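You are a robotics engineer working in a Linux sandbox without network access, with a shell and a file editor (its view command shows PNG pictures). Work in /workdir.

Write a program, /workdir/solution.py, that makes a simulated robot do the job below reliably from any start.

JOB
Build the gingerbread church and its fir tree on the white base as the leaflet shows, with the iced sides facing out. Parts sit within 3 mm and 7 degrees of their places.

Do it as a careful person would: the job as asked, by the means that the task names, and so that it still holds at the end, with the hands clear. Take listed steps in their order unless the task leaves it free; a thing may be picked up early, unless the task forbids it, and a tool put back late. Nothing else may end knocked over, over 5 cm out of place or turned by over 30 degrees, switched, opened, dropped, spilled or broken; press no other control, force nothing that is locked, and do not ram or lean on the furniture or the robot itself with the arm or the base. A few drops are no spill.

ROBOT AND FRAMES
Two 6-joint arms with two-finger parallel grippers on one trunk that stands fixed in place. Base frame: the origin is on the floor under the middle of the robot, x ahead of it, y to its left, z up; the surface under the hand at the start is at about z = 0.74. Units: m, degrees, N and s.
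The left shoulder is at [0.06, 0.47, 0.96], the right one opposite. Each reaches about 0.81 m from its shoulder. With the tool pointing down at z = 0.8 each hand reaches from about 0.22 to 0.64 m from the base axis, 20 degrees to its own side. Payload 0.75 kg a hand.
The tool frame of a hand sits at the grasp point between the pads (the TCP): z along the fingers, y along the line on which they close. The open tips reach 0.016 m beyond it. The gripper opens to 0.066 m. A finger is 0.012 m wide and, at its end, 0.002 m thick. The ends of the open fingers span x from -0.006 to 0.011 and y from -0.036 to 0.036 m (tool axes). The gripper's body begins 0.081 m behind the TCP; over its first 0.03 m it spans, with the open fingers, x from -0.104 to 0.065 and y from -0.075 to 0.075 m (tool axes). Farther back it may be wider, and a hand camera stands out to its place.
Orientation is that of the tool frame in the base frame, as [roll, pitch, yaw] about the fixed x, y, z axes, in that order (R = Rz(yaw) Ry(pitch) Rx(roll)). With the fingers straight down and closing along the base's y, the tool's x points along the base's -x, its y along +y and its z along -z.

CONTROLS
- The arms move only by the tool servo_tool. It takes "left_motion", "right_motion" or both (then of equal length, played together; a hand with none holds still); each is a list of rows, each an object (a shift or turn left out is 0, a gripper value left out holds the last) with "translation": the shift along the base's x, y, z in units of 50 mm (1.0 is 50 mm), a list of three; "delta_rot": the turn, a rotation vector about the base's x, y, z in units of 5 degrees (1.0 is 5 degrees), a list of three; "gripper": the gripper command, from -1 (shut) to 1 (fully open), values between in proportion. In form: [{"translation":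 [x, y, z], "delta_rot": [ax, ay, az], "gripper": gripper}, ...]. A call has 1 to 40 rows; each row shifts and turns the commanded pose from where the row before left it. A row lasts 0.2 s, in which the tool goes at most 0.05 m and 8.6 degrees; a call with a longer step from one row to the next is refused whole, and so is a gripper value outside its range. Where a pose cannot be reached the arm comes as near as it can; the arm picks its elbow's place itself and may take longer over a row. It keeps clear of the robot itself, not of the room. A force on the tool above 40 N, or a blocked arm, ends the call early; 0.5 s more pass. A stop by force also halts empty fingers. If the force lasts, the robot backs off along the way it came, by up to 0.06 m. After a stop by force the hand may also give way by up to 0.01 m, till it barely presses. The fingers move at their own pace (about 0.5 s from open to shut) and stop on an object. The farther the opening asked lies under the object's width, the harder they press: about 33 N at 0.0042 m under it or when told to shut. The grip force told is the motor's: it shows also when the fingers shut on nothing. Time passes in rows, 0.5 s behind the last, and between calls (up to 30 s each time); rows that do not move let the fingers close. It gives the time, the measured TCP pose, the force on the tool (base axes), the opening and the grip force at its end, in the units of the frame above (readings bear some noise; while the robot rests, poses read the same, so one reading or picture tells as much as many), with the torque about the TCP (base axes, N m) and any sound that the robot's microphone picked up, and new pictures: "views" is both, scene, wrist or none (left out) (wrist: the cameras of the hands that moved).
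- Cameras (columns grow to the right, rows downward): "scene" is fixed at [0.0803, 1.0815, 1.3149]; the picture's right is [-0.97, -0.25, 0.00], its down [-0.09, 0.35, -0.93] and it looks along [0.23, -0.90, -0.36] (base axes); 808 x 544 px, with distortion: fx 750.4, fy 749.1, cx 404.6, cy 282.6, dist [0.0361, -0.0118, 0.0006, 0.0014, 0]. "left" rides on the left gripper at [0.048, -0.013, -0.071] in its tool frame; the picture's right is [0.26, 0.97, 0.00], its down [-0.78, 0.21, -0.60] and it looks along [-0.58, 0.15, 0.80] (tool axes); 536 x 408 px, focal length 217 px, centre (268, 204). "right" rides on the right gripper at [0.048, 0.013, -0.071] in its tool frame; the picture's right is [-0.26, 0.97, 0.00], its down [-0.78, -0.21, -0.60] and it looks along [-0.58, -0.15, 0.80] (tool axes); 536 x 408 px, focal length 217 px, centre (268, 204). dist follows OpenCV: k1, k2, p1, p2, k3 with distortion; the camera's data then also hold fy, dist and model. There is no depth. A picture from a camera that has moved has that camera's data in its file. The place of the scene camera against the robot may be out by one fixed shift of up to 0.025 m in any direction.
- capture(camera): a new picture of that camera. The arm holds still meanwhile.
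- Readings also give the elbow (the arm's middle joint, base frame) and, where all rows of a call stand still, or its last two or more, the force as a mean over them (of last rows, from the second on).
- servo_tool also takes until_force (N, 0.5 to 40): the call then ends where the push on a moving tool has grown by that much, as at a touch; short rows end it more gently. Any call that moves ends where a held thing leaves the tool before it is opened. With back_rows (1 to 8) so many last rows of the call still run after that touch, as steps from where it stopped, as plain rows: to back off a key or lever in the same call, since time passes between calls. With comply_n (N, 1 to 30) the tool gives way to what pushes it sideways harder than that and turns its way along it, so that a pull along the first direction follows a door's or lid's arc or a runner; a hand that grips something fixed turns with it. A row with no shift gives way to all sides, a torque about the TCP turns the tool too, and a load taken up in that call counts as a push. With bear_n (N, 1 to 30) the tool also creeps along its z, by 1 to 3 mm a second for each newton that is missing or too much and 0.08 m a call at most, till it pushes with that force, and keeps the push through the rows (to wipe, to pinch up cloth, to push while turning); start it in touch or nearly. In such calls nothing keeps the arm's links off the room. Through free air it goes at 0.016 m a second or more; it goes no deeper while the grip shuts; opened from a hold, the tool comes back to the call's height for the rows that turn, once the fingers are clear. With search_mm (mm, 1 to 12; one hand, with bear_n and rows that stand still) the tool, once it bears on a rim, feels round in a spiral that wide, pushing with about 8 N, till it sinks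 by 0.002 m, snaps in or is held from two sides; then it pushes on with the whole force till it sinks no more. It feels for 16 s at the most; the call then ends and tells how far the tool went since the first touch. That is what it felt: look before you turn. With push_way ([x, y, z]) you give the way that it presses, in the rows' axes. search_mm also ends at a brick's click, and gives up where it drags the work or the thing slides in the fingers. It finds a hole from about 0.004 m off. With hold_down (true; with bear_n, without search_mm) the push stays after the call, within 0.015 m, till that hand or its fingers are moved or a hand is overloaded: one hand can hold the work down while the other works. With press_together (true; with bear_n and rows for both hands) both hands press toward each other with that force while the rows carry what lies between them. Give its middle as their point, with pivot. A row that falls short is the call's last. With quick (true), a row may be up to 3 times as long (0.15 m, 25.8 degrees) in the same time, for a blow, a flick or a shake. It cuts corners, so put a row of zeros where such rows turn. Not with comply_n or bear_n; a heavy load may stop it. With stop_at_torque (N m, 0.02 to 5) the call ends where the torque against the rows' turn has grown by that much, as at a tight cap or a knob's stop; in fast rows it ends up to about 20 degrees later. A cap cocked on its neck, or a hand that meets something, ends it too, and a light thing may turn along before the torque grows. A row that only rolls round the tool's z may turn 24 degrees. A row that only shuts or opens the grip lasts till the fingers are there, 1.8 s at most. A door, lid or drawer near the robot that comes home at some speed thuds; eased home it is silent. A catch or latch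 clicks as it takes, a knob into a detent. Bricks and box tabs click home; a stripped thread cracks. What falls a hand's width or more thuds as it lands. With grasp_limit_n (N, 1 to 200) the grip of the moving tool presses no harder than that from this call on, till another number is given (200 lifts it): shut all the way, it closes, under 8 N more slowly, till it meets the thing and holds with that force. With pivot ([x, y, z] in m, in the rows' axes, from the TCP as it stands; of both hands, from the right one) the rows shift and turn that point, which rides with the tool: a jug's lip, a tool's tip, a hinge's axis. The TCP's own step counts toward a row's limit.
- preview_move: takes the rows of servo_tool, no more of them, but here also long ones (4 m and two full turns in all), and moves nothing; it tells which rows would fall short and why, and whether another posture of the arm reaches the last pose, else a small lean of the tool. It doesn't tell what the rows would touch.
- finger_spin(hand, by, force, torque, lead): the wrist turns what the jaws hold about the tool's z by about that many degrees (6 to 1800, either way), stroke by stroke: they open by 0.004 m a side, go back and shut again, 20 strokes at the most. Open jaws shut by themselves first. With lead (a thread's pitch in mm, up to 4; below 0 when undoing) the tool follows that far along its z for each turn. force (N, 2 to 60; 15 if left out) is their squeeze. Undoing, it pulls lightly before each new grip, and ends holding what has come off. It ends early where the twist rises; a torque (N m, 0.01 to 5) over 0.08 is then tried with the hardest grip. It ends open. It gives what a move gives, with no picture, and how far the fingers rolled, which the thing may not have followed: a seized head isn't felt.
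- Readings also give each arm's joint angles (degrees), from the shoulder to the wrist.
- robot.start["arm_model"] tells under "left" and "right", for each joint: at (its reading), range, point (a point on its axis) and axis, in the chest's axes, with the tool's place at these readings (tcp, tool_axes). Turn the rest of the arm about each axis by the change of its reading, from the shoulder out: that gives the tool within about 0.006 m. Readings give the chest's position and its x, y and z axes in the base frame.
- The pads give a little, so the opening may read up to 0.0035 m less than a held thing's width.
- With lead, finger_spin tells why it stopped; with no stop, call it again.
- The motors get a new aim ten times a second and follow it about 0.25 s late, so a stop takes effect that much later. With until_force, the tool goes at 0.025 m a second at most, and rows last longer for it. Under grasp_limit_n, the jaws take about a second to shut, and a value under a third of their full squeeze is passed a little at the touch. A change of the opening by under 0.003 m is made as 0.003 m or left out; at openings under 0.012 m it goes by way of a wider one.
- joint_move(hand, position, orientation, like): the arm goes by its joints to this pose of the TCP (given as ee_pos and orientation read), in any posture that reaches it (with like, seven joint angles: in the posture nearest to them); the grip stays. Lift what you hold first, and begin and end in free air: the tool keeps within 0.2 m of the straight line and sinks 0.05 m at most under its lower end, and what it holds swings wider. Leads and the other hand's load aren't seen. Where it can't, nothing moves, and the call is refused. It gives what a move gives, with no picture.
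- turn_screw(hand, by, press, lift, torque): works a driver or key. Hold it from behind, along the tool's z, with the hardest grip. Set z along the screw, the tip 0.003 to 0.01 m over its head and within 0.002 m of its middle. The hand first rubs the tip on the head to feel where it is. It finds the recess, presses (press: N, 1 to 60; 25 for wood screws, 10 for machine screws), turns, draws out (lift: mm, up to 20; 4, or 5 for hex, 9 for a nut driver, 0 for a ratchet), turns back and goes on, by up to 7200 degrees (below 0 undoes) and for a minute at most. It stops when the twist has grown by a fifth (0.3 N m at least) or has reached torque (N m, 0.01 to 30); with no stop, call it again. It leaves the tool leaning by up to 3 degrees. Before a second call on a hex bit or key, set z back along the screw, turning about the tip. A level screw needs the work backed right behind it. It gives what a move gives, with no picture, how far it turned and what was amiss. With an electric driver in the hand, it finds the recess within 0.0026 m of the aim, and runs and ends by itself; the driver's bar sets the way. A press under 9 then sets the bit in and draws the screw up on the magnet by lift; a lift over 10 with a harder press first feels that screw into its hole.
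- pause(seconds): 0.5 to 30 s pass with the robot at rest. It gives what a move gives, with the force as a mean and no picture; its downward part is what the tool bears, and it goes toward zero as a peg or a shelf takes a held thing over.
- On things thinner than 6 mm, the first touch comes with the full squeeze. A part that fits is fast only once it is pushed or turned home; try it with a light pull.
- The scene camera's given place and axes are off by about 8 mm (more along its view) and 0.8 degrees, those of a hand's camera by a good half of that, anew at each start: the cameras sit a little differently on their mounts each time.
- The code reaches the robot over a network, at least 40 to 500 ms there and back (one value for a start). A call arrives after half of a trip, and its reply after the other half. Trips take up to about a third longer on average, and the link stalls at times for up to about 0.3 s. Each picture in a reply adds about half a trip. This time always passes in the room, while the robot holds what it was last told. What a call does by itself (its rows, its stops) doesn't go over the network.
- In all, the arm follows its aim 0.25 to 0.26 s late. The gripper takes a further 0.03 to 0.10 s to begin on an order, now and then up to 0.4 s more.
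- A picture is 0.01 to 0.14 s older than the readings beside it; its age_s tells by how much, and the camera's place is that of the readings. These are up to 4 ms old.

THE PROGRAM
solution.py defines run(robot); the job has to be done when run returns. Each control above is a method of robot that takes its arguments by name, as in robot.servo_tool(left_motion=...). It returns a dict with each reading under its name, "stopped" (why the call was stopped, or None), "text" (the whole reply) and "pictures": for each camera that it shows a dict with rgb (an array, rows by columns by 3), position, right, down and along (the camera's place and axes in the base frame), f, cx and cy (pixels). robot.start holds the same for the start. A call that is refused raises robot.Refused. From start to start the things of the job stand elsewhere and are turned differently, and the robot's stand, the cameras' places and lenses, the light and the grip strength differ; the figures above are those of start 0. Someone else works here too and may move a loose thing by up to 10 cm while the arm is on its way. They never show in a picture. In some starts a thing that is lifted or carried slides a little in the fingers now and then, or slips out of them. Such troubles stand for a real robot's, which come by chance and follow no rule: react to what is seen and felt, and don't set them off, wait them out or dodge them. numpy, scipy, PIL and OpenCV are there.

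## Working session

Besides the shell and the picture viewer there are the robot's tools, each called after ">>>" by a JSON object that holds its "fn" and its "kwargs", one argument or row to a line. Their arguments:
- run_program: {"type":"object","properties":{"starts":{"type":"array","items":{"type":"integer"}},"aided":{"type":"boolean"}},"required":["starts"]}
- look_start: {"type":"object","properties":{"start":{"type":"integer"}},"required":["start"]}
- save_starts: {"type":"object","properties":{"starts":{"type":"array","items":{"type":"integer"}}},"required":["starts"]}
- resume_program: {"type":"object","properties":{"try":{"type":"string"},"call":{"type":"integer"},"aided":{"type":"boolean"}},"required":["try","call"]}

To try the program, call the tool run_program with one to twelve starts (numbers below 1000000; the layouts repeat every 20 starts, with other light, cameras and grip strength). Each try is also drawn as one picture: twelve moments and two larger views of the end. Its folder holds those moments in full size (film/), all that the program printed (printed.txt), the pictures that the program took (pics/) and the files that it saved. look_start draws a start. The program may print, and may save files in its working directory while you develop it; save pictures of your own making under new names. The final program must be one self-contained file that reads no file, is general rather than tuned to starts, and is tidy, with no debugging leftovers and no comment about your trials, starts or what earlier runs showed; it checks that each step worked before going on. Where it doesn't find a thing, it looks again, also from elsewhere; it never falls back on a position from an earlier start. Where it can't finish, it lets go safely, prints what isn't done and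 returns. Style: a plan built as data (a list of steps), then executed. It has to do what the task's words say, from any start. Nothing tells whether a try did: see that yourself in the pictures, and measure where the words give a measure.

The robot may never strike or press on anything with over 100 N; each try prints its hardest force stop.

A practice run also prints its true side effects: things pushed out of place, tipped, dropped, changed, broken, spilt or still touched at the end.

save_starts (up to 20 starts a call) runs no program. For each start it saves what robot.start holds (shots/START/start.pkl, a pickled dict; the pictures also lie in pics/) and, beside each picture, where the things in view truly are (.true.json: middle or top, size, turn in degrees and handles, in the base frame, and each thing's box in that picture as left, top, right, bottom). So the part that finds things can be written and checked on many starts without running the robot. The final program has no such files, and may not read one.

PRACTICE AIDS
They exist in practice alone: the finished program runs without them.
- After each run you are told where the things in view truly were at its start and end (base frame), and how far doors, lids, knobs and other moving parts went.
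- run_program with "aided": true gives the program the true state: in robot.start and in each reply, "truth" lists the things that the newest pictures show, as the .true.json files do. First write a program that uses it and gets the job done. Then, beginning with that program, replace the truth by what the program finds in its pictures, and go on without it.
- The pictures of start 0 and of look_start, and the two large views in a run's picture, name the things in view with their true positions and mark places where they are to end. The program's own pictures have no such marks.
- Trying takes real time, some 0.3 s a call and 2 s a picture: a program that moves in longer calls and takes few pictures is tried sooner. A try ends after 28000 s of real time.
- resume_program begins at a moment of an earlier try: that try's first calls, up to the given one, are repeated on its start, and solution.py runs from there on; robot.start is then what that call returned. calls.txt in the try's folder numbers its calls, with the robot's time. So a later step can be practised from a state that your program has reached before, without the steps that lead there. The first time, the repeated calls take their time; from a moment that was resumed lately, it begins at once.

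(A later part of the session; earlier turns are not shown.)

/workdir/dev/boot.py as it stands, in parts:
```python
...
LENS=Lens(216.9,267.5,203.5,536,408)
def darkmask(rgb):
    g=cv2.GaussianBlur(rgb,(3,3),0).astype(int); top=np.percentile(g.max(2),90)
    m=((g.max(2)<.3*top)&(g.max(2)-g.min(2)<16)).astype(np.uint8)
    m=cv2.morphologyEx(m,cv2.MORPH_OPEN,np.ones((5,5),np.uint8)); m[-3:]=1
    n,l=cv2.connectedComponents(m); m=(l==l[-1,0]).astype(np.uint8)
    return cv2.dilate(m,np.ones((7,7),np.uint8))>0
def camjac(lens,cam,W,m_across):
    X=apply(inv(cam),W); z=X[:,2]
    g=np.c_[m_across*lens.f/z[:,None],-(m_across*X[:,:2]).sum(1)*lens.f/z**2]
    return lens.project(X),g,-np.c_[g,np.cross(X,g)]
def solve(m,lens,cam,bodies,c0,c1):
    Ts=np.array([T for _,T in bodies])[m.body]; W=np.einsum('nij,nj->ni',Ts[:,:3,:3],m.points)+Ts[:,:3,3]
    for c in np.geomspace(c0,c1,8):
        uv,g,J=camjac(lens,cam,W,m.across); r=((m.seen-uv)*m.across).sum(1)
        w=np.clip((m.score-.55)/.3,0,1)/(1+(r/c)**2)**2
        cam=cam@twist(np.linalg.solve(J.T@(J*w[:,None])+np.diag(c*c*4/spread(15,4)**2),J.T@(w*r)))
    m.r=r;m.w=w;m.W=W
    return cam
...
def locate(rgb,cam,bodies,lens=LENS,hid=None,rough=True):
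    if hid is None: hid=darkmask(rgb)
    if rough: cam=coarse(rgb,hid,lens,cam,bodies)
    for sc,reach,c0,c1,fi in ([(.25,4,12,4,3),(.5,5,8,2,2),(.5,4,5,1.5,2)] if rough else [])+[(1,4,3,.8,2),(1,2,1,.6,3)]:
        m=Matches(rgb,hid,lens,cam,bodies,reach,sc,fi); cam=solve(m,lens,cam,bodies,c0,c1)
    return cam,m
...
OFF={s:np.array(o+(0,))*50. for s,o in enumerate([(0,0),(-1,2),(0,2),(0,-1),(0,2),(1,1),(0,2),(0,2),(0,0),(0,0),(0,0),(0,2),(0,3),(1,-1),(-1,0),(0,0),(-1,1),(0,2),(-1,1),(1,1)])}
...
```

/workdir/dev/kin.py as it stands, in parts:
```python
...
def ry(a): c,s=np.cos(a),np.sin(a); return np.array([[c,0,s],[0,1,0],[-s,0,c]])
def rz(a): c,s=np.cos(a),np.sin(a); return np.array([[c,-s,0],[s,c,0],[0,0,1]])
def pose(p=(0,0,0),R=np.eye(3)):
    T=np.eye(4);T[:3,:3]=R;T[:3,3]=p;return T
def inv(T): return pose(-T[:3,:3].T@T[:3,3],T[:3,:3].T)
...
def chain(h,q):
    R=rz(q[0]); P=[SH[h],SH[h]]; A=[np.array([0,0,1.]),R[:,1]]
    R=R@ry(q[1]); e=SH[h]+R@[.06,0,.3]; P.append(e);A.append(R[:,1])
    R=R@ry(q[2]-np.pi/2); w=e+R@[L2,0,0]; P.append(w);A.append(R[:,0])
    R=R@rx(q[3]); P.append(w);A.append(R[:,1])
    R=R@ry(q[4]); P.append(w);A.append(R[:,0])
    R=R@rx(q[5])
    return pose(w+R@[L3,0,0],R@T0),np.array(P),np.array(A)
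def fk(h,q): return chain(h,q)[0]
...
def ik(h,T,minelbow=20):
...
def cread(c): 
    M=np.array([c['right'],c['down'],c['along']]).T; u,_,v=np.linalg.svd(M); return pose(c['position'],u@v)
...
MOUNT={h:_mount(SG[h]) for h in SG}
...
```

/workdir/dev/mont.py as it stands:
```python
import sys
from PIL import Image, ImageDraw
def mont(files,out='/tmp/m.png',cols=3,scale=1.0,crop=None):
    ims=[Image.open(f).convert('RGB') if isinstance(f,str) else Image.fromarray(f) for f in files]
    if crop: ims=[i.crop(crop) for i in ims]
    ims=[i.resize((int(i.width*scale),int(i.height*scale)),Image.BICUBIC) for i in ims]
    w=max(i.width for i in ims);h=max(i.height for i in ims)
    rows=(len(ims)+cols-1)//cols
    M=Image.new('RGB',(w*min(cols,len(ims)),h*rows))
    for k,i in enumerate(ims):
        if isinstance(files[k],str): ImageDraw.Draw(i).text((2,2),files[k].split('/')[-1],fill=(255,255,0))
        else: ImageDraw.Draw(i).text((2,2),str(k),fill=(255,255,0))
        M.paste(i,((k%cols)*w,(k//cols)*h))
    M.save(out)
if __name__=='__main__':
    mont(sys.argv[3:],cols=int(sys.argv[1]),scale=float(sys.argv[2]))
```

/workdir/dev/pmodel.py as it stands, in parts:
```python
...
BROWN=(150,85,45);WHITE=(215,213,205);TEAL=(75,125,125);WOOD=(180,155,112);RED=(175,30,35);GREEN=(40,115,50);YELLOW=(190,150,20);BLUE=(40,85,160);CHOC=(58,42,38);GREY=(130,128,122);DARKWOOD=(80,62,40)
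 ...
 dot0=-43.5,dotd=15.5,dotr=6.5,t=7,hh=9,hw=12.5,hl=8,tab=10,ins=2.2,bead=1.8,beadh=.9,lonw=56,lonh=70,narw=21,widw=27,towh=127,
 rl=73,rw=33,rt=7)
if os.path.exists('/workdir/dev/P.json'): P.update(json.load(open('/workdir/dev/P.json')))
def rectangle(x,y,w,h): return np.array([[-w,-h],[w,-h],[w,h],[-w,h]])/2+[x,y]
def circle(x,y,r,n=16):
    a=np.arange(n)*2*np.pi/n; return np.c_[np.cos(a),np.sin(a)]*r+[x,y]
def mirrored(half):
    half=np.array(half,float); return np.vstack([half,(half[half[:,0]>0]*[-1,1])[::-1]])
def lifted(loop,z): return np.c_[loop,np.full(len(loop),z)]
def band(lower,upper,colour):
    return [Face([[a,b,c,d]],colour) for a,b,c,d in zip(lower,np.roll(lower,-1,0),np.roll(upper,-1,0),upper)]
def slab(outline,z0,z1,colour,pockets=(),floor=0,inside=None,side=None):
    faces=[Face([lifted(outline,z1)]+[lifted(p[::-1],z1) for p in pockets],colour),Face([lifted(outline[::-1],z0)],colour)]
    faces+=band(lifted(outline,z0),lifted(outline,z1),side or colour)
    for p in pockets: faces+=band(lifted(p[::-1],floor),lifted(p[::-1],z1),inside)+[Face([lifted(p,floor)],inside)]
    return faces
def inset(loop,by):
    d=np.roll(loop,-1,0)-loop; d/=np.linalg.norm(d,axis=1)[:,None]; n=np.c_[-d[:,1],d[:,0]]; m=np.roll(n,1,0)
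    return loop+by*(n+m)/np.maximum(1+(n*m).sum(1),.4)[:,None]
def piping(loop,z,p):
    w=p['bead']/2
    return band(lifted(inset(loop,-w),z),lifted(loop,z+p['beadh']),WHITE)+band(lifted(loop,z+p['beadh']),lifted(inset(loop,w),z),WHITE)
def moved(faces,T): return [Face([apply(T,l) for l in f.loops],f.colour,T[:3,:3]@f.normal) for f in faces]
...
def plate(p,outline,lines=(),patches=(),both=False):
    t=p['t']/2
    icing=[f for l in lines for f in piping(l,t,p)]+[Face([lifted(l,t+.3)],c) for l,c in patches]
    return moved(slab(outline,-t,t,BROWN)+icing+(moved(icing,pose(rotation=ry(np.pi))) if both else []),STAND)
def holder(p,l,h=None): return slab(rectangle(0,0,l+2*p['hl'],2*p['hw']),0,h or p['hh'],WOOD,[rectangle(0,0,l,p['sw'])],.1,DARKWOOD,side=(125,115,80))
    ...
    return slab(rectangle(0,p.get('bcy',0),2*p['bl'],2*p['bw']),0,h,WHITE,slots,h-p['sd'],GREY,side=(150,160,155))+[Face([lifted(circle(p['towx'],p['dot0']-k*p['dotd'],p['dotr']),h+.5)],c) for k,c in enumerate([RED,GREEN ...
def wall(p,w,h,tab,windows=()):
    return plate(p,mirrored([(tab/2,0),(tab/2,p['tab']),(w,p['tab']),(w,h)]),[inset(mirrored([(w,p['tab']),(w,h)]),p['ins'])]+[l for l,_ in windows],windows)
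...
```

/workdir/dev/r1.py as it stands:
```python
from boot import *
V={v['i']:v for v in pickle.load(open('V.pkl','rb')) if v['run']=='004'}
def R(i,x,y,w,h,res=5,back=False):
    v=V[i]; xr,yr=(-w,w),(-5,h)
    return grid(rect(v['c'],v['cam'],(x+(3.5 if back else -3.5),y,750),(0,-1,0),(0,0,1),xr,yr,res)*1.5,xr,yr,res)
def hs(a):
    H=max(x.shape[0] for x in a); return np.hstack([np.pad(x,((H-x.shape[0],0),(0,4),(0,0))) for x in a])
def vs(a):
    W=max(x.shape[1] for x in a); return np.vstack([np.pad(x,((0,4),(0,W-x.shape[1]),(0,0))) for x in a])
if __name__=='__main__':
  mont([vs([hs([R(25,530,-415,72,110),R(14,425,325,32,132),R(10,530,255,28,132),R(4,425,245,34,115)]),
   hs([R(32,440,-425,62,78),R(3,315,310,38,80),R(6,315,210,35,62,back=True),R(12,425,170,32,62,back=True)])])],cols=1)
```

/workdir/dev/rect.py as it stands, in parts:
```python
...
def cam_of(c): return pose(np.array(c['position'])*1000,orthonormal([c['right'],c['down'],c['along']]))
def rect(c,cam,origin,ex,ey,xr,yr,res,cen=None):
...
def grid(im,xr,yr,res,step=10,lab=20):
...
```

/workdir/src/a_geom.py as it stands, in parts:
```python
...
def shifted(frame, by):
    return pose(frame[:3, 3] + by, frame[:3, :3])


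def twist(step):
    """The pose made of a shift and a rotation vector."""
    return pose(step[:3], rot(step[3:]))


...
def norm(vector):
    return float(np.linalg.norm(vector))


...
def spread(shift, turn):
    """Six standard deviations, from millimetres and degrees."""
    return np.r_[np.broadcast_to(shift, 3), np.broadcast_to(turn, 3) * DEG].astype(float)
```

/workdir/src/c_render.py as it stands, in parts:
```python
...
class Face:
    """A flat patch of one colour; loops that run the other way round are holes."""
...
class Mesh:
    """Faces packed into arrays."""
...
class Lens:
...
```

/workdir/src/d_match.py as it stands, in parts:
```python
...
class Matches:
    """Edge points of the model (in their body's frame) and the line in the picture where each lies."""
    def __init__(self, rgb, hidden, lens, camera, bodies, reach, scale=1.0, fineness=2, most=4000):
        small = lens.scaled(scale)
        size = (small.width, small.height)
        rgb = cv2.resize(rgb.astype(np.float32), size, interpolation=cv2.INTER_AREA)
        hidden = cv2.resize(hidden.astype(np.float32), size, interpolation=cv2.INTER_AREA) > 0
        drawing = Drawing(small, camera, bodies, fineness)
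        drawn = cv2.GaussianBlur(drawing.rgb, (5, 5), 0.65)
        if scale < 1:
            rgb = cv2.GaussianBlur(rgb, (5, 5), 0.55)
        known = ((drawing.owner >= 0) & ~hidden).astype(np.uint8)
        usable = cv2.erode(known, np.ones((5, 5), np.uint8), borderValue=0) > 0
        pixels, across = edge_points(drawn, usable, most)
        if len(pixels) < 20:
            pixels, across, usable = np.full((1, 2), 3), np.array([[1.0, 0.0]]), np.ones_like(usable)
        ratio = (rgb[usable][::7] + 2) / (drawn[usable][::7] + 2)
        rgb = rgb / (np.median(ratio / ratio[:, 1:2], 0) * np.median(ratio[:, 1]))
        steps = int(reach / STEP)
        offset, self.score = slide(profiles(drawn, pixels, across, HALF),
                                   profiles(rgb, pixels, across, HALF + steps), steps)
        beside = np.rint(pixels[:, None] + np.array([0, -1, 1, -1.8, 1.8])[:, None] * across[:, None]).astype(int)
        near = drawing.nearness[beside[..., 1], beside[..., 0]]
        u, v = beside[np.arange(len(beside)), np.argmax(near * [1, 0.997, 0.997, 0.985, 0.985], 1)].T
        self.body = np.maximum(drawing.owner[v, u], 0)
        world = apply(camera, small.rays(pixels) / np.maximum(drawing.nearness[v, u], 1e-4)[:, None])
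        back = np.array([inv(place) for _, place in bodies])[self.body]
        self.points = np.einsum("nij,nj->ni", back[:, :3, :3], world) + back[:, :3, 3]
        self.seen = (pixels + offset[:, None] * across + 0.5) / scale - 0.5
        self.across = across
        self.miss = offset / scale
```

View /tmp/m.png

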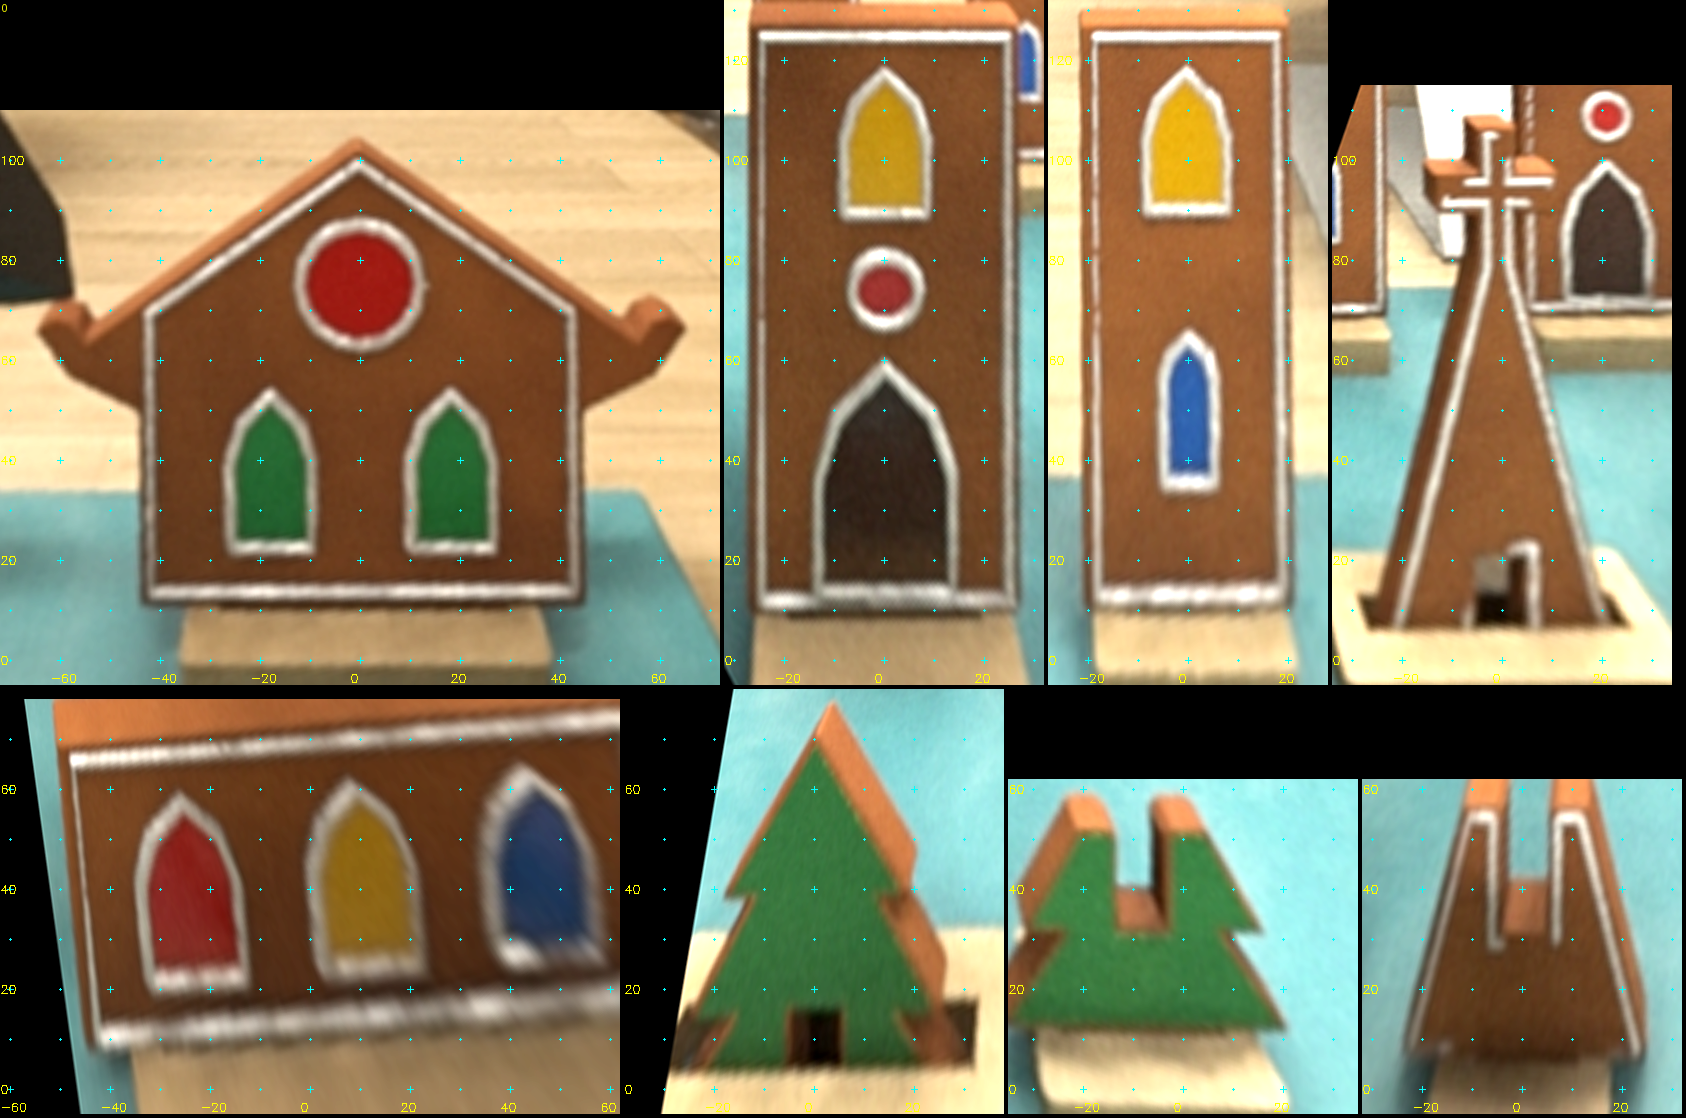

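```bash
cd /workdir/dev; python3 - <<'EOF'
s=open('pmodel.py').read()
s=s.replace(" rl=73,rw=33,rt=7)",""" rl=73,rw=33,rt=7,tabx0=190,
 gab=[[44.5,49.5],[59,57.5],[66,66],[60,70],[54.5,63]],gabi=[42.5,13.5,69,99.5],gabc=[75,12],gabw=[18,8,22.5,39.5,53],
 door=[13.5,13.5,36,58.5],widc=[74,7],widwin=[8.5,89.5,103,117.5],narwin=[8,89.5,103,117.5],narwin2=[5,35,56,65],lonwin=[32,9.5,22,41,57.5],
 loni=[53.8,13,67.8],nari=[19,13,124.6],widi=[25,12.5,124.6],arch=[7,5.5],
 st=[[4,22],[25,0],[4.5,78],[12,90],[12,98]],sti=[[21,2],[2.3,78],[11,91.5],[11,96],[2.3,106]],sf=[[10,7],[12,57.7],[4,32]],sfi=[[22,9],[10,55],[6,31]],
 ft=[[4,22],[19,21],[25,21],[13,43],[19,43]],ff=[[13,55],[4,31]],gin=1,
 hsf=[21,6],hst=[52,8],hft=[60,8],lidt=7,lids=[8,21],plug=[38,42],lidi=1.5,gum=[9,8.5,10,6.5,15,3],crad=[45,6,14,10],lat=[34,0,1.5])""")
s=s[:s.index('def wall(p')]+'''
def arch(p,x,w,z0,z1,z2): return mirrored([(w,z0),(w,z1),(w*p['arch'][0]/10,z1+(z2-z1)*p['arch'][1]/10),(0,z2)])+[x,0]
def tabbed(p,l,rest,h=None):
    h=h or p['tab']; l=l/2-.5; return mirrored([(l,0),(l,h),(rest[0][0],h)]+list(rest))
def wall(p,w,h,l,ic,windows):
    return plate(p,tabbed(p,l,[(w,h)]),[mirrored([(ic[0],ic[1]),(ic[0],ic[2])])]+[l for l,_ in windows],windows)
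def turned(profile,colour,n=14):
    rings=[lifted(circle(0,0,r,n),z) for r,z in profile]
    return [f for a,b in zip(rings,rings[1:]) for f in band(a,b,colour)]+[Face([rings[-1]],colour),Face([rings[0][::-1]],colour)]
def at(x,y,yaw=-90,z=750): return pose((x,y,z),rz(yaw*DEG))
def m_gab(p):
    g=p['gabi'];w=[(circle(0,*p['gabc']),RED)]+[(arch(p,k*p['gabw'][0],*p['gabw'][1:]),GREEN) for k in (-1,1)]
    return plate(p,tabbed(p,p['gabl'],p['gab']+[(0,104)]),[mirrored([(g[0],g[1]),(g[0],g[2]),(0,g[3])])]+[l for l,_ in w],w)
def m_long(p): return wall(p,56,70,p['lonl'],p['loni'],[(arch(p,k*p['lonwin'][0],*p['lonwin'][1:]),c) for k,c in zip((-1,0,1),(RED,YELLOW,BLUE))])
def m_nar(p): return wall(p,21,127,p['narl'],p['nari'],[(arch(p,0,*p['narwin']),YELLOW),(arch(p,0,*p['narwin2']),BLUE)])
def m_wid(p): return wall(p,27,127,p['widl'],p['widi'],[(arch(p,0,*p['widwin']),YELLOW),(circle(0,*p['widc']),RED),(arch(p,0,*p['door']),CHOC)])
def m_st(p):
    a,b,c,d,e=p['st'];i=p['sti']
    return plate(p,mirrored([a,(a[0],0),(25,0),c,(c[0],d[1]),d,(d[0],e[1]),(c[0],e[1]),(c[0],109)]),[mirrored([(a[0]+2,a[1]+1),(a[0]+2,2),(i[0][0],2),i[1],(i[1][0],i[2][1]),i[2],(i[2][0],i[3][1]),(i[1][0],i[3][1]),(i[1][0],i[4][1])])],both=True)
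def m_sf(p):
    a,b,c=p['sf'];i=p['sfi']
    return plate(p,mirrored([(a[0],0),a,(25,a[1]),(b[0],57.7),(c[0],57.7),c]),[mirrored([i[0],i[1],(i[2][0],i[1][1]),i[2]])],both=True)
def m_ft(p):
    a=p['ft'];o=mirrored([a[0],(a[0][0],0),(29,0),a[1],(a[2][0],a[1][1]),a[3],(a[4][0],a[3][1]),(0,74)])
    return plate(p,o,[],[(inset(o,p['gin']),GREEN)],True)
def m_ff(p):
    a=p['ft'];t=p['tab'];b,c=p['ff'];l=p['treel']/2-.5;o=mirrored([(l,0),(l,t),(29,t),(a[1][0],a[1][1]+t),(a[2][0],a[1][1]+t),(b[0],55),(c[0],55),c])
    return plate(p,o,[],[(inset(o,p['gin']),GREEN)],True)
def m_roof(p):
    o=rectangle(0,0,146,66);t=p['rt'];g=p['gum']
    return slab(o,0,t,BROWN)+piping(inset(o,p['ins']),t,p)+turned([(g[0],t),(g[1],t+10),(g[3],t+15),(g[5],25)],RED)+lattice(p)
def lattice(p): return []
def m_lid(p):
    o=rectangle(0,0,58,64);t=15-p['lidt']
    return slab(o,t,15,BROWN,[rectangle(0,0,*p['lids'])],t,(80,42,22))+piping(inset(o,p['lidi']),15,p)+slab(rectangle(0,0,*p['plug']),0,t,BROWN)
def m_stick(p): return moved(turned([(5,-65),(5,65)],WHITE),pose(rotation=ry(np.pi/2)))
def m_crad(p):
    c=p['crad']; return [f for k in (-1,1) for f in slab(rectangle(k*c[0],0,2*c[1],2*c[2]),0,c[3],WOOD,side=(125,115,80))]
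SHAPES=dict(table=lambda p:slab(np.array([[p['tabx0'],-900],[900,-900],[900,900],[p['tabx0'],900]]),-40,-p['math'],WOOD),
 mat=lambda p:slab(np.array([[p['matx0'],p['maty0']],[p['matx1'],p['maty0']],[p['matx1'],p['maty1']],[p['matx0'],p['maty1']]]),-p['math'],0,TEAL),
 base=lambda p:moved(base(p),pose((-p['by']-70,p['bx']-468,0),rz(p.get('byaw',0)*DEG))),gab=m_gab,long=m_long,nar=m_nar,wid=m_wid,st=m_st,sf=m_sf,ft=m_ft,ff=m_ff,roof=m_roof,lid=m_lid,stick=m_stick,crad=m_crad,
 h_gab=lambda p:holder(p,p['gabl']),h_long=lambda p:holder(p,p['lonl']),h_nar=lambda p:holder(p,p['narl']),h_wid=lambda p:holder(p,p['widl']),h_ff=lambda p:holder(p,p['treel']),
 h_sf=lambda p:holder(p,*p['hsf']),h_st=lambda p:holder(p,*p['hst']),h_ft=lambda p:holder(p,*p['hft']))
def places(lid=(379,-414,62)):
    K=[('table',at(0,0,0)),('mat',at(0,0,0)),('base',at(468,-70))]
    for n,x,y in [('long',440,-285),('long',440,-425),('nar',530,340),('nar',530,255),('wid',530,165),('wid',425,325),('gab',530,-270),('gab',530,-415),('sf',425,170),('st',425,245),('ff',315,210),('ft',315,310)]:
        K+=[(n,at(x,y)),('h_'+n,at(x,y))]
    return K+[('roof',at(300,-150)),('roof',at(300,40)),('stick',at(295,-380,z=763)),('crad',at(295,-380)),('lid',at(*lid))]
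def kit(p,lid=(379,-414,62)):
    M={k:Mesh(f(p)) for k,f in SHAPES.items()}
    return {i:(M[n],T) for i,(n,T) in enumerate(places(lid))}
P.setdefault('byaw',0)
'''
open('pmodel.py','w').write(s)
EOF
cat > armfit.py <<'EOF'
from boot import *
import kin
from scipy.optimize import least_squares
def mm(T): T=T.copy();T[:3,3]*=1000;return T
def grav(h,q):
    T,P,A=kin.chain(h,q)
    com=[((P[1]+P[2])/2,.8,2),((P[2]+P[3])/2,.75,3),(P[3]+.085*T[:3,2],.85,6)]
    return sum(np.einsum('ij,ij->i',A,np.cross(c-P,[0,0,-9.81*m]))*(np.arange(6)<n) for c,m,n in com)
def model(x,h,q):
    return mm(kin.fk(h,q+x[:6]*DEG+x[6:12]*DEG*grav(h,q))@kin.MOUNT[h])@twist(np.r_[x[12:15],x[15:18]*DEG])
def qcam(v): return kin.ik(v['hand'],kin.cread(v['c'])@kin.inv(kin.MOUNT[v['hand']]),0)
def fitarm(V,h,show=True):
    V=[v for v in V if v['hand']==h]; Q=[qcam(v) for v in V]
    def res(x): return np.r_[np.concatenate([gap(model(x,h,q),shifted(v['cam'],OFF[v['start']]))/spread(2,.5) for v,q in zip(V,Q)]),x/np.r_[[3]*6,[1]*6,[3]*3,[.4]*3]]
    x=least_squares(res,np.zeros(18),loss='soft_l1').x
    if show: print(h,x[:6],x[6:12],x[12:])
    return x
if __name__=='__main__':
    np.set_printoptions(precision=2,suppress=True,linewidth=200)
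    V=pickle.load(open('V.pkl','rb')); B=list(kit(P).values())
    for h in ['left','right']:
        x=fitarm([v for v in V if v['run']=='004'],h)
        for v in V:
            if v['hand']!=h or v['run']!='004': continue
            c0=shifted(model(x,h,qcam(v)),-OFF[4]); v['cam'],m=locate(v['c']['rgb'],c0,B); e=gap(v['cam'],c0); v['q']=(m.w>.3).mean()
            if len(sys.argv)>1: print(v['i'],e[:3],e[3:]/DEG,len(m.w),round(v['q'],2))
    pickle.dump(V,open('V.pkl','wb'))
EOF
cat > ba.py <<'EOF'
from boot import *
import copy
def flat(P): return [(k,i) for k in P for i in range(np.size(P[k]))]
def bump(P,k,i,d):
    a=np.array(P[k],float); a.reshape(-1)[i]+=d; P[k]=a.tolist()
class Spy(dict):
    def __getitem__(s,k): s.used.add(k); return dict.__getitem__(s,k)
    def get(s,k,d=None): s.used.add(k); return dict.get(s,k,d)
def ba(V,reach,c,fixed=(),only=None):
    keys=[x for x in flat(P) if x[0] not in fixed and (only is None or x[0] in only)]; M={};DT={};DH={}
    for n,f in SHAPES.items():
        s=Spy(P);s.used=set();M[n]=Mesh(f(s)); DT[n]={}
        for j,(k,i) in enumerate(keys):
            if k in s.used:
                Q=copy.deepcopy(P);bump(Q,k,i,.01);m=Mesh(f(Q)); DT[n][j]=((m.tails-M[n].tails)*100,(m.heads-M[n].heads)*100)
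    H=np.zeros((len(keys),)*2);b=np.zeros(len(keys));tot=[]
    for v in V:
        pl=v.get('places') or places(v.get('lid',(379,-414,62))); B=[(M[n],T) for n,T in pl]; rgb=v['c']['rgb']; lens=v.get('lens',LENS)
        m=Matches(rgb,darkmask(rgb),lens,v['cam'],B,reach,1,3,8000); v['cam']=cam=solve(m,lens,v['cam'],B,c*1.5,c)
        uv,g,J=camjac(lens,cam,m.W,m.across); r=((m.seen-uv)*m.across).sum(1); w=m.w; v['q']=(w>.3).mean(); tot.append((v['q'],np.median(np.abs(r[m.score>.7]))))
        K=np.zeros((len(r),len(keys)))
        for bi in np.unique(m.body):
            n,T=pl[bi]; s=np.nonzero(m.body==bi)[0]; me=M[n]; loc=inv(cam)@T
            X=m.points[s][:,None]-me.tails; d=me.heads-me.tails; t=np.clip((X*d).sum(2)/np.maximum((d*d).sum(1),1e-9),0,1); E=X-t[...,None]*d
            ray=m.points[s]-inv(loc)[:3,3]; ray/=np.linalg.norm(ray,axis=1)[:,None]; al=(E*ray[:,None]).sum(2)
            gl=g[s]@loc[:3,:3]; gn=gl/np.linalg.norm(gl,axis=1)[:,None]
            cost=(E*E).sum(2)-.9*al**2+6*(gn@(d/np.maximum(np.linalg.norm(d,axis=1),1e-9)[:,None]).T)**2
            e=cost.argmin(1); t=t[np.arange(len(s)),e][:,None]
            for j,(dt,dh) in DT[n].items(): K[s,j]=((dt[e]*(1-t)+dh[e]*t)*gl).sum(1)
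        A=np.linalg.inv(J.T@(J*w[:,None])+1e-3*np.eye(6)); C=K.T@(J*w[:,None])
        H+=K.T@(K*w[:,None])-C@A@C.T; b+=K.T@(w*r)-C@A@(J.T@(w*r)); v['bs']=(A,C)
    x=np.linalg.solve(H+3*np.eye(len(b)),b)
    for (k,i),d in zip(keys,x): bump(P,k,i,d)
    for v in V: A,C=v.pop('bs'); v['cam']=v['cam']@twist(-A@C.T@x)
    print('q,med',np.mean(tot,0),'step',np.abs(x).max(),keys[np.abs(x).argmax()])
def showP(): print(', '.join('%s=%s'%(k,np.round(v,2).tolist()) for k,v in P.items()))
if __name__=='__main__':
    V=pickle.load(open('V.pkl','rb'))
    for reach,c in eval(sys.argv[1]): ba(V,reach,c)
    showP(); json.dump(P,open('P.json','w')); pickle.dump(V,open('V.pkl','wb'))
EOF
export OPENBLAS_NUM_THREADS=1; python3 armfit.py; time python3 ba.py "[(8,4),(8,3),(6,2)]" | head -3; python3 armfit.py; python3 ba.py "[(6,2),(5,1.5),(4,1),(3,1),(2,.7)]"; python3 armfit.py 1
```

```text
left [ 1.25  0.81  0.4  -2.07  2.45  2.27] [-0.    0.08 -0.76 -0.02  0.6   0.  ] [ 4.57  0.22 -4.12  0.03 -0.15 -0.12]
right [-0.43  1.24 -1.61  0.89  0.11  5.98] [ 0.   -0.03  0.46 -1.17 -0.29 -0.  ] [-0.33  6.84 -6.94  0.07  0.2   0.23]
q,med [0.65 0.84] step 3.879249116990512 ('door', 1)
q,med [0.73 0.39] step 3.4460768851124146 ('by', 0)
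q,med [0.73 0.3 ] step 2.453501314259633 ('by', 0)
left [ 1.06  0.56  0.01 -1.82  2.3   2.17] [-0.    0.   -0.45 -0.36  0.15 -0.  ] [ 5.54 -1.94 -1.15  0.16 -0.   -0.01]
right [-0.18 -0.33  0.09  0.7  -0.55  6.29] [-0.    0.    0.11  0.05 -0.21 -0.  ] [ 1.11  0.95 -1.34 -0.03  0.17  0.17]
q,med [0.76 0.3 ] step 4.719077415801996 ('by', 0)
q,med [0.77 0.24] step 3.391371763811309 ('by', 0)
q,med [0.76 0.19] step 1.2567449724713315 ('by', 0)
q,med [0.77 0.18] step 0.682862133870477 ('by', 0)
q,med [0.73 0.17] step 0.5108838566143653 ('math', 0)
matx0=241.06, matx1=568.53, maty0=-505.48, maty1=389.56, math=6.97, bx=460.09, by=-50.16, bl=150.42, bw=85.3, bh=18.09, sd=11.25, sw=8.14, treex=-112.16, treey=-45.05, treel=30.76, towx=-50.02, towdx=23.05, towdy=26.02, narl=24.41, widl=36.5, navx=58.04, navdx=61.05, navdy=41.12, gabl=56.66, lonl=80.66, dot0=-43.16, dotd=14.98, dotr=5.92, t=7.4, hh=11.59, hw=14.01, hl=6.62, tab=12.18, ins=3.94, bead=1.65, beadh=1.7, lonw=56.0, lonh=70.0, narw=21.0, widw=27.0, towh=127.0, rl=73.0, rw=33.0, rt=8.27, tabx0=190.0, gab=[[44.67, 50.93], [58.99, 58.08], [65.7, 67.37], [60.18, 69.83], [54.75, 64.66]], gabi=[42.14, 15.67, 70.8, 100.31], gabc=[76.58, 11.99], gabw=[18.0, 8.0, 24.55, 40.88, 54.49], door=[13.0, 17.68, 38.56, 60.36], widc=[75.6, 6.56], widwin=[8.13, 90.39, 104.19, 117.55], narwin=[8.08, 90.46, 104.34, 117.53], narwin2=[4.99, 37.41, 56.92, 65.42], lonwin=[33.03, 9.07, 25.41, 43.26, 58.36], loni=[52.91, 15.55, 67.33], nari=[18.25, 15.56, 124.39], widi=[24.07, 15.63, 124.42], arch=[7.34, 5.57], st=[[4.4, 26.7], [25.0, 0.0], [3.78, 80.62], [11.68, 92.57], [12.0, 100.03]], sti=[[22.48, 2.0], [2.01, 81.71], [9.78, 94.15], [11.0, 98.18], [2.3, 106.93]], sf=[[10.05, 6.85], [12.13, 57.7], [4.73, 32.68]], sfi=[[22.28, 10.02], [10.79, 55.86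], [6.4, 31.2]], ft=[[4.69, 24.51], [15.1, 21.49], [23.46, 21.0], [12.11, 43.48], [17.47, 43.0]], ff=[[12.38, 55.0], [4.73, 34.31]], gin=1.02, hsf=[20.82, 7.17], hst=[51.07, 11.77], hft=[59.14, 11.85], lidt=7.25, lids=[8.27, 20.68], plug=[38.0, 42.0], lidi=1.43, gum=[10.29, 9.58, 10.0, 8.06, 15.0, 3.89], crad=[45.05, 4.9, 14.82, 12.59], lat=[34.0, 0.0, 1.5], byaw=0.03
left [ 1.09  0.48 -0.37 -1.7   2.26  2.1 ] [-0.   -0.01 -0.22 -0.32  0.38 -0.  ] [ 6.   -1.79 -0.62  0.15  0.07  0.04]
3 [1.68 2.75 0.27] [-0.21 -0.04 -0.2 ] 4000 0.73
4 [ 0.96  3.44 -1.04] [-0.44  0.24 -0.24] 4000 0.72
5 [2.21 3.39 0.74] [-0.29  0.41 -0.18] 4000 0.78
6 [ 2.39 -0.28  0.36] [ 0.17  0.58 -0.08] 3020 0.59
7 [1.17 0.41 0.7 ] [ 0.05 -0.05 -0.02] 4000 0.73
8 [1.2  0.97 0.49] [-0.01 -0.12 -0.15] 4000 0.73
9 [1.12 1.48 0.87] [-0.18  0.55 -0.02] 4000 0.79
10 [-0.07  0.86 -1.5 ] [-0.44  0.06 -0.21] 4000 0.71
11 [1.4  1.59 1.63] [-0.29  0.46 -0.07] 4000 0.8
12 [ 2.15 -1.24  0.59] [ 0.12  0.4  -0.08] 4000 0.66
13 [ 1.12 -0.94  0.91] [ 0.11  0.09 -0.14] 4000 0.79
14 [ 0.43  0.33 -1.67] [-0.31  0.29 -0.16] 4000 0.82
15 [ 3.22 -2.76  0.49] [ 0.05  0.81 -0.03] 4000 0.73
16 [ 3.43 -2.69 -0.82] [-0.13  0.71 -0.07] 4000 0.64
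17 [ 1.36 -1.07  1.34] [ 0.42  0.46 -0.12] 2868 0.77
18 [-0.27  0.5   0.8 ] [0.2  0.16 0.05] 4000 0.68
19 [-0.15  0.7   1.03] [-0.02  0.44 -0.14] 3787 0.74
right [-0.16 -0.45  0.25  0.68 -0.59  6.3 ] [-0.    0.01  0.06  0.11 -0.06 -0.  ] [ 1.35  0.65 -1.1  -0.06  0.14  0.14]
21 [-0.29 -0.77  0.03] [0.1  0.03 0.  ] 4000 0.72
22 [-0.1  -0.06  0.05] [0.03 0.02 0.05] 4000 0.74
23 [-0.39 -0.37  0.1 ] [ 0.05 -0.12  0.07] 4000 0.87
24 [-0.46  0.37  0.5 ] [-0.09  0.08 -0.01] 3824 0.71
25 [0.21 0.47 0.06] [-0.14 -0.03 -0.14] 4000 0.69
26 [ 0.39 -0.11  0.21] [-0.04  0.05 -0.  ] 4000 0.77
27 [-0.29 -0.51  0.4 ] [ 0.11 -0.13 -0.03] 3562 0.75
28 [-0.71 -0.68  0.2 ] [-0.01 -0.13  0.07] 4000 0.48
29 [-0.16 -0.04 -0.68] [ 0.07 -0.05  0.02] 4000 0.63
30 [-0.06 -0.08  0.  ] [-0.03 -0.01 -0.03] 4000 0.81
31 [ 0.08 -0.87  0.3 ] [0.07 0.02 0.04] 4000 0.76
32 [-0.17 -0.41  0.02] [ 0.05 -0.02  0.02] 4000 0.73
33 [ 0.24 -0.05  0.09] [-0.03  0.   -0.  ] 4000 0.67
34 [ 0.48 -0.06 -0.22] [ 0.01 -0.03 -0.02] 4000 0.71
35 [-0.23  0.24 -0.42] [-0.08 -0.06 -0.03] 4000 0.65
36 [-0.01 -0.94 -0.03] [0.06 0.13 0.01] 4000 0.64
37 [-0.18  0.17 -0.57] [ 0.05 -0.04  0.05] 4000 0.75
38 [-0.85  0.54 -0.11] [ 0.07 -0.01 -0.01] 4000 0.47
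39 [-0.13  0.04 -0.01] [0.05 0.06 0.02] 4000 0.67
real	0m23.654s
user	0m23.140s
sys	0m0.505s
```

```bash
cd /workdir/dev; export OPENBLAS_NUM_THREADS=1; python3 - <<'EOF'
s=open('../src/d_match.py').read()
s=s.replace("""        ratio = (rgb[usable][::7] + 2)""","""        ratio = (rgb[usable][::7] + 2)""")
open('../src/d_match.py','w').write(s)
EOF
cat > t1.py <<'EOF'
from ba import *
import d_match,c_render,ba as BA
def lidof(s):
    t=[t for c in ['scene','right'] for t in json.load(open(f'/workdir/shots/{s}/pics/000_{c}.true.json'))['things'] if 'lid' in t['name']][0]
    return tuple(np.array(t['centre'][:2])*1000-OFF[s][:2])+(t['yaw'],)
def undist(c):
    K=np.array([[c['f'],0,c['cx']-.5],[0,c['fy'],c['cy']-.5],[0,0,1]]);N=K.copy();N[1,1]=c['f']
    return cv2.undistort(c['rgb'],K,c['dist'],None,N),Lens(c['f'],c['cx']-.5,c['cy']-.5,808,544)
if __name__=='__main__':
  W=[]
  for s in range(20):
    d=pickle.load(open(f'/workdir/shots/{s}/start.pkl','rb')); lid=lidof(s); B=list(kit(P,lid).values()); out=[]
    for h in ['scene','left','right']:
        c=dict(d['pictures'][h]); lens=LENS
        if h=='scene': c['rgb'],lens=undist(c)
        c0=shifted(cam_of(c),-OFF[s]); cam,m=locate(c['rgb'],c0,B,lens); cam,m=locate(c['rgb'],cam,B,lens); e=gap(cam,c0)
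        out.append('%s %s %s q %.2f base %.2f'%(h[0],np.round(e[:3]),np.round(e[3:]/DEG,1),(m.w>.3).mean(),(m.w[m.body==2]>.3).mean()))
        W.append(dict(c=c,cam=cam,i=0,run='shots',start=s,hand=h,q=(m.w>.3).mean(),lid=lid,lens=lens))
    print(s,' | '.join(out))
  pickle.dump(W,open('W.pkl','wb'))
EOF
python3 t1.py
```

```text
0 s [ 16. -16.  -2.] [ 0.3 -0.3  0.6] q 0.62 base 0.88 | l [ 5. -4. -2.] [ 0.3 -0.1  1.9] q 0.83 base 0.99 | r [ 6. -6.  0.] [1.3 1.9 1.8] q 0.77 base 0.87
1 s [  1. -13.  -1.] [ 0.8  0.5 -0.3] q 0.73 base 0.86 | l [-2. -3. 12.] [0.  0.5 1.4] q 0.67 base 0.93 | r [ 3.  3. 20.] [ 1.6  2.8 -3.1] q 0.32 base 0.55
2 s [-10.   9.  -4.] [ 0.2  0.1 -0.2] q 0.74 base 0.87 | l [9. 3. 6.] [ 0.2  0.8 -0.5] q 0.68 base 0.90 | r [ 5. -8. -7.] [-2.5 -1.1  1.2] q 0.82 base 0.85
3 s [-16.  10.  -2.] [-0.3  0.3 -0.9] q 0.79 base 0.89 | l [-9. -5. -4.] [ 0.3 -4.6 -0.8] q 0.67 base 0.76 | r [ 10.   3. -14.] [ 1.1  1.7 -2.8] q 0.71 base 0.85
4 s [ 14. -12.  -3.] [ 0.3 -0.4  0.9] q 0.72 base 0.86 | l [ 1. 10.  5.] [ 0.2  2.8 -0.7] q 0.81 base 0.98 | r [1. 7. 2.] [ 0.9 -0.3 -6.5] q 0.77 base 0.93
5 s [  7.   1. -13.] [ 0.3 -0.3 -0.1] q 0.70 base 0.84 | l [  3.  -3. -11.] [ 1.9 -2.7  0. ] q 0.63 base 0.75 | r [-2. -1. -4.] [-1.2 -2.1  2.5] q 0.74 base 0.80
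6 s [14. -3. -1.] [ 0.4  1.2 -0.2] q 0.76 base 0.87 | l [ 3. -2. 11.] [-1.1  2.9 -0.4] q 0.69 base 0.95 | r [-2. -7.  1.] [ 1.4  2.4 -1.7] q 0.61 base 0.91
7 s [-23.  -4.   0.] [-0.2 -0.1 -0.6] q 0.72 base 0.88 | l [ 4. -3. -4.] [ 2.9 -1.7 -0.9] q 0.79 base 0.96 | r [ 2. -2. -6.] [-1.  -0.4 -1.9] q 0.64 base 0.82
8 s [-3. 11.  2.] [ 0.2  0.7 -0. ] q 0.66 base 0.89 | l [-4. -6. -1.] [ 1.3 -1.4 -0.7] q 0.81 base 0.89 | r [-6.  7. -1.] [ 2.  -2.1 -6.8] q 0.77 base 0.88
9 s [16. -0.  9.] [ 0.3 -0.2  0.1] q 0.66 base 0.93 | l [ 8. -4. -5.] [ 2.4 -1.8  1.6] q 0.80 base 0.77 | r [-5.  3.  4.] [ 0.3 -1.8 -0.4] q 0.61 base 0.67
10 s [ 9. -0. -2.] [0.4 0.1 0.1] q 0.69 base 0.86 | l [ 2.  5. -5.] [-0.4  0.7  0.7] q 0.80 base 0.75 | r [  6.  -7. -13.] [-1.8  0.1  5.2] q 0.72 base 0.76
11 s [-30. -15.  11.] [-0.6 -0.2  0.1] q 0.71 base 0.84 | l [ 2. -3.  8.] [-1.7  1.1 -2.2] q 0.60 base 0.87 | r [ 3.  0. -7.] [-2.1 -0.3 -2.8] q 0.74 base 0.78
12 s [-14.  24.  14.] [-0.1  0.4  0.1] q 0.62 base 0.93 | l [6. 5. 2.] [ 2.4 -0.8  1.2] q 0.75 base 0.94 | r [ 4.  4. -4.] [ 1.8  1.2 -1.5] q 0.73 base 0.85
13 s [ 8.  4. -3.] [-0.  -1.1  1.2] q 0.66 base 0.88 | l [-11. -11.  -1.] [-0.4 -3.7 -2.2] q 0.69 base 0.65 | r [-2. -3.  2.] [ 5.7  3.  -0.2] q 0.62 base 0.67
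14 s [ -9.  22. -15.] [ 0.4  0.1 -0.5] q 0.72 base 0.94 | l [-5.  1.  7.] [ 1.1 -1.1 -0.2] q 0.89 base 0.99 | r [ 8. -4. -8.] [-1.6 -0.8  0.8] q 0.73 base 0.85
15 s [  9. -10.  -2.] [-0.6  0.8  0.2] q 0.67 base 0.87 | l [-1. -7. -1.] [ 0.1 -2.2 -0.7] q 0.61 base 0.90 | r [ 4. -6. -7.] [-0.5  0.7  3.1] q 0.71 base 0.99
16 s [-18.   2.  -5.] [ 0.  -0.2 -0.2] q 0.77 base 0.85 | l [-2. -6.  2.] [-3.7  2.4  4.4] q 0.84 base 0.96 | r [-7.  4. -1.] [ 3.2 -1.7 -1.2] q 0.80 base 1.00
17 s [ 7. 16.  7.] [ 0.1  0.1 -0.1] q 0.67 base 0.89 | l [ 1. -2. -5.] [ 1.2 -3.4  0.3] q 0.81 base 0.81 | r [  5. -11.  -3.] [-3.5  0.1  0.3] q 0.58 base 0.70
18 s [10. -4.  2.] [ 0.1  0.4 -0.5] q 0.75 base 0.89 | l [ 0. -0. -7.] [-0.  -2.2 -2.6] q 0.87 base 0.98 | r [10. -7.  3.] [ 1.1  4.4 -0.6] q 0.72 base 1.00
19 s [ 18.  18. -13.] [ 0.1 -0.6 -0.3] q 0.78 base 0.94 | l [-2. -5.  0.] [ 1.7 -1.3  5.6] q 0.74 base 0.92 | r [-7. -4.  5.] [ 1.5  1.5 -2.7] q 0.66 base 0.76
```

```bash
cd /workdir/dev; export OPENBLAS_NUM_THREADS=1; cat > t2.py <<'EOF'
from ba import *
V=pickle.load(open('V.pkl','rb'));W=[w for w in pickle.load(open('W.pkl','rb')) if w['q']>.55]
def intr(v):
    B=list(kit(P,v.get('lid',(379,-414,62))).values());rgb=v['c']['rgb'];lens=v.get('lens',LENS)
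    m=Matches(rgb,darkmask(rgb),lens,v['cam'],B,2,1,3,8000); cam=solve(m,lens,v['cam'],B,1,.7)
    uv,g,J=camjac(lens,cam,m.W,m.across); d=uv-lens.centre; a=(d*m.across).sum(1)
    J=np.c_[J,a/100,a*(d*d).sum(1)/lens.f**2/100,m.across]
    return np.linalg.solve(J.T@(J*m.w[:,None])+1e-3*np.eye(10),J.T@(m.w*m.r))[6:]
X=np.array([intr(v) for v in V]);print('V',np.median(X,0),X.std(0))
X=np.array([intr(v) for v in W if v['hand']!='scene']);print('W',np.median(X,0),X.std(0))
P0=copy.deepcopy(P)
for name,S in [('near',V),('far',[w for w in W if w['hand']!='scene']),('scene',[w for w in W if w['hand']=='scene'])]:
    P.update(copy.deepcopy(P0))
    for _ in range(2): ba(S,2.5,.8)
    print(name,{k:np.round(P[k],2).tolist() for k in 'sw narl widl gabl lonl treel bl bw bh sd t rt tab hh bx by bead beadh math'.split()})
EOF
python3 t2.py
```

```text
V [-0.03  0.02  0.05 -0.15] [0.34 0.11 0.47 0.71]
W [ 0.03 -0.    0.02  0.65] [0.74 0.06 0.31 0.91]
q,med [0.76 0.17] step 0.5291452294705478 ('math', 0)
q,med [0.76 0.17] step 0.5355217977630715 ('math', 0)
near {'sw': 8.14, 'narl': 24.4, 'widl': 36.48, 'gabl': 56.63, 'lonl': 80.59, 'treel': 30.74, 'bl': 150.28, 'bw': 85.26, 'bh': 18.11, 'sd': 11.18, 't': 7.39, 'rt': 8.23, 'tab': 12.16, 'hh': 11.6, 'bx': 460.07, 'by': -49.96, 'bead': 1.63, 'beadh': 1.75, 'math': 5.9}
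q,med [0.76 0.12] step 1.2011163351885996 ('sfi', 1)
q,med [0.78 0.1 ] step 0.9001367232740742 ('sfi', 1)
far {'sw': 8.03, 'narl': 24.05, 'widl': 36.22, 'gabl': 56.36, 'lonl': 80.4, 'treel': 30.4, 'bl': 150.33, 'bw': 85.31, 'bh': 17.82, 'sd': 10.72, 't': 7.36, 'rt': 8.41, 'tab': 12.37, 'hh': 11.14, 'bx': 459.97, 'by': -50.0, 'bead': 1.72, 'beadh': 1.66, 'math': 5.95}
q,med [0.74 0.11] step 0.759874575804167 ('tabx0', 0)
q,med [0.76 0.1 ] step 0.47883586302188236 ('st', 5)
scene {'sw': 8.04, 'narl': 24.25, 'widl': 36.43, 'gabl': 56.46, 'lonl': 80.67, 'treel': 30.67, 'bl': 150.42, 'bw': 85.27, 'bh': 18.16, 'sd': 11.09, 't': 7.48, 'rt': 8.23, 'tab': 12.4, 'hh': 11.51, 'bx': 460.01, 'by': -50.06, 'bead': 1.49, 'beadh': 1.63, 'math': 7.06}
```

```bash
cd /workdir/dev; export OPENBLAS_NUM_THREADS=1; cat > r2.py <<'EOF'
from r1 import *
import kin
from armfit import *
V={v['i']:v for v in pickle.load(open('V.pkl','rb')) if v['run']=='004'}
W=pickle.load(open('W.pkl','rb'))
def Tp(i,x,y,z,w,h,res=5,yaw=-90):
    v=V[i]; xr,yr=(-w,w),(-h,h); M=rz(yaw*DEG)
    return grid(rect(v['c'],v['cam'],(x,y,z),M[:,0],M[:,1],xr,yr,res)*1.2,xr,yr,res)
def G(s,h,ax=0):
    w=[w for w in W if w['start']==s]; sc=w[0]; c=dict(sc['c']); c.pop('dist'); c.pop('fy')
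    T=[x for x in w if x['hand']==h][0]['cam']@inv(mm(kin.MOUNT[h])); xr,yr=(-150,100),(-30,240)
    return grid(np.sqrt(rect(c,sc['cam'],T[:3,3],T[:3,ax],-T[:3,2],xr,yr,2)/255.)*300,xr,yr,2,20,40)
mont([vs([hs([Tp(37,300,-150,758,78,38),Tp(36,379,-414,765,36,38,yaw=62),Tp(34,295,-380,763,70,20,res=4)]),hs([G(14,'right'),G(13,'left'),R(6,315,310,34,78,back=True),R(3,315,210,34,62)])])],cols=1)
EOF
python3 r2.py
```

```text
(no output)
```

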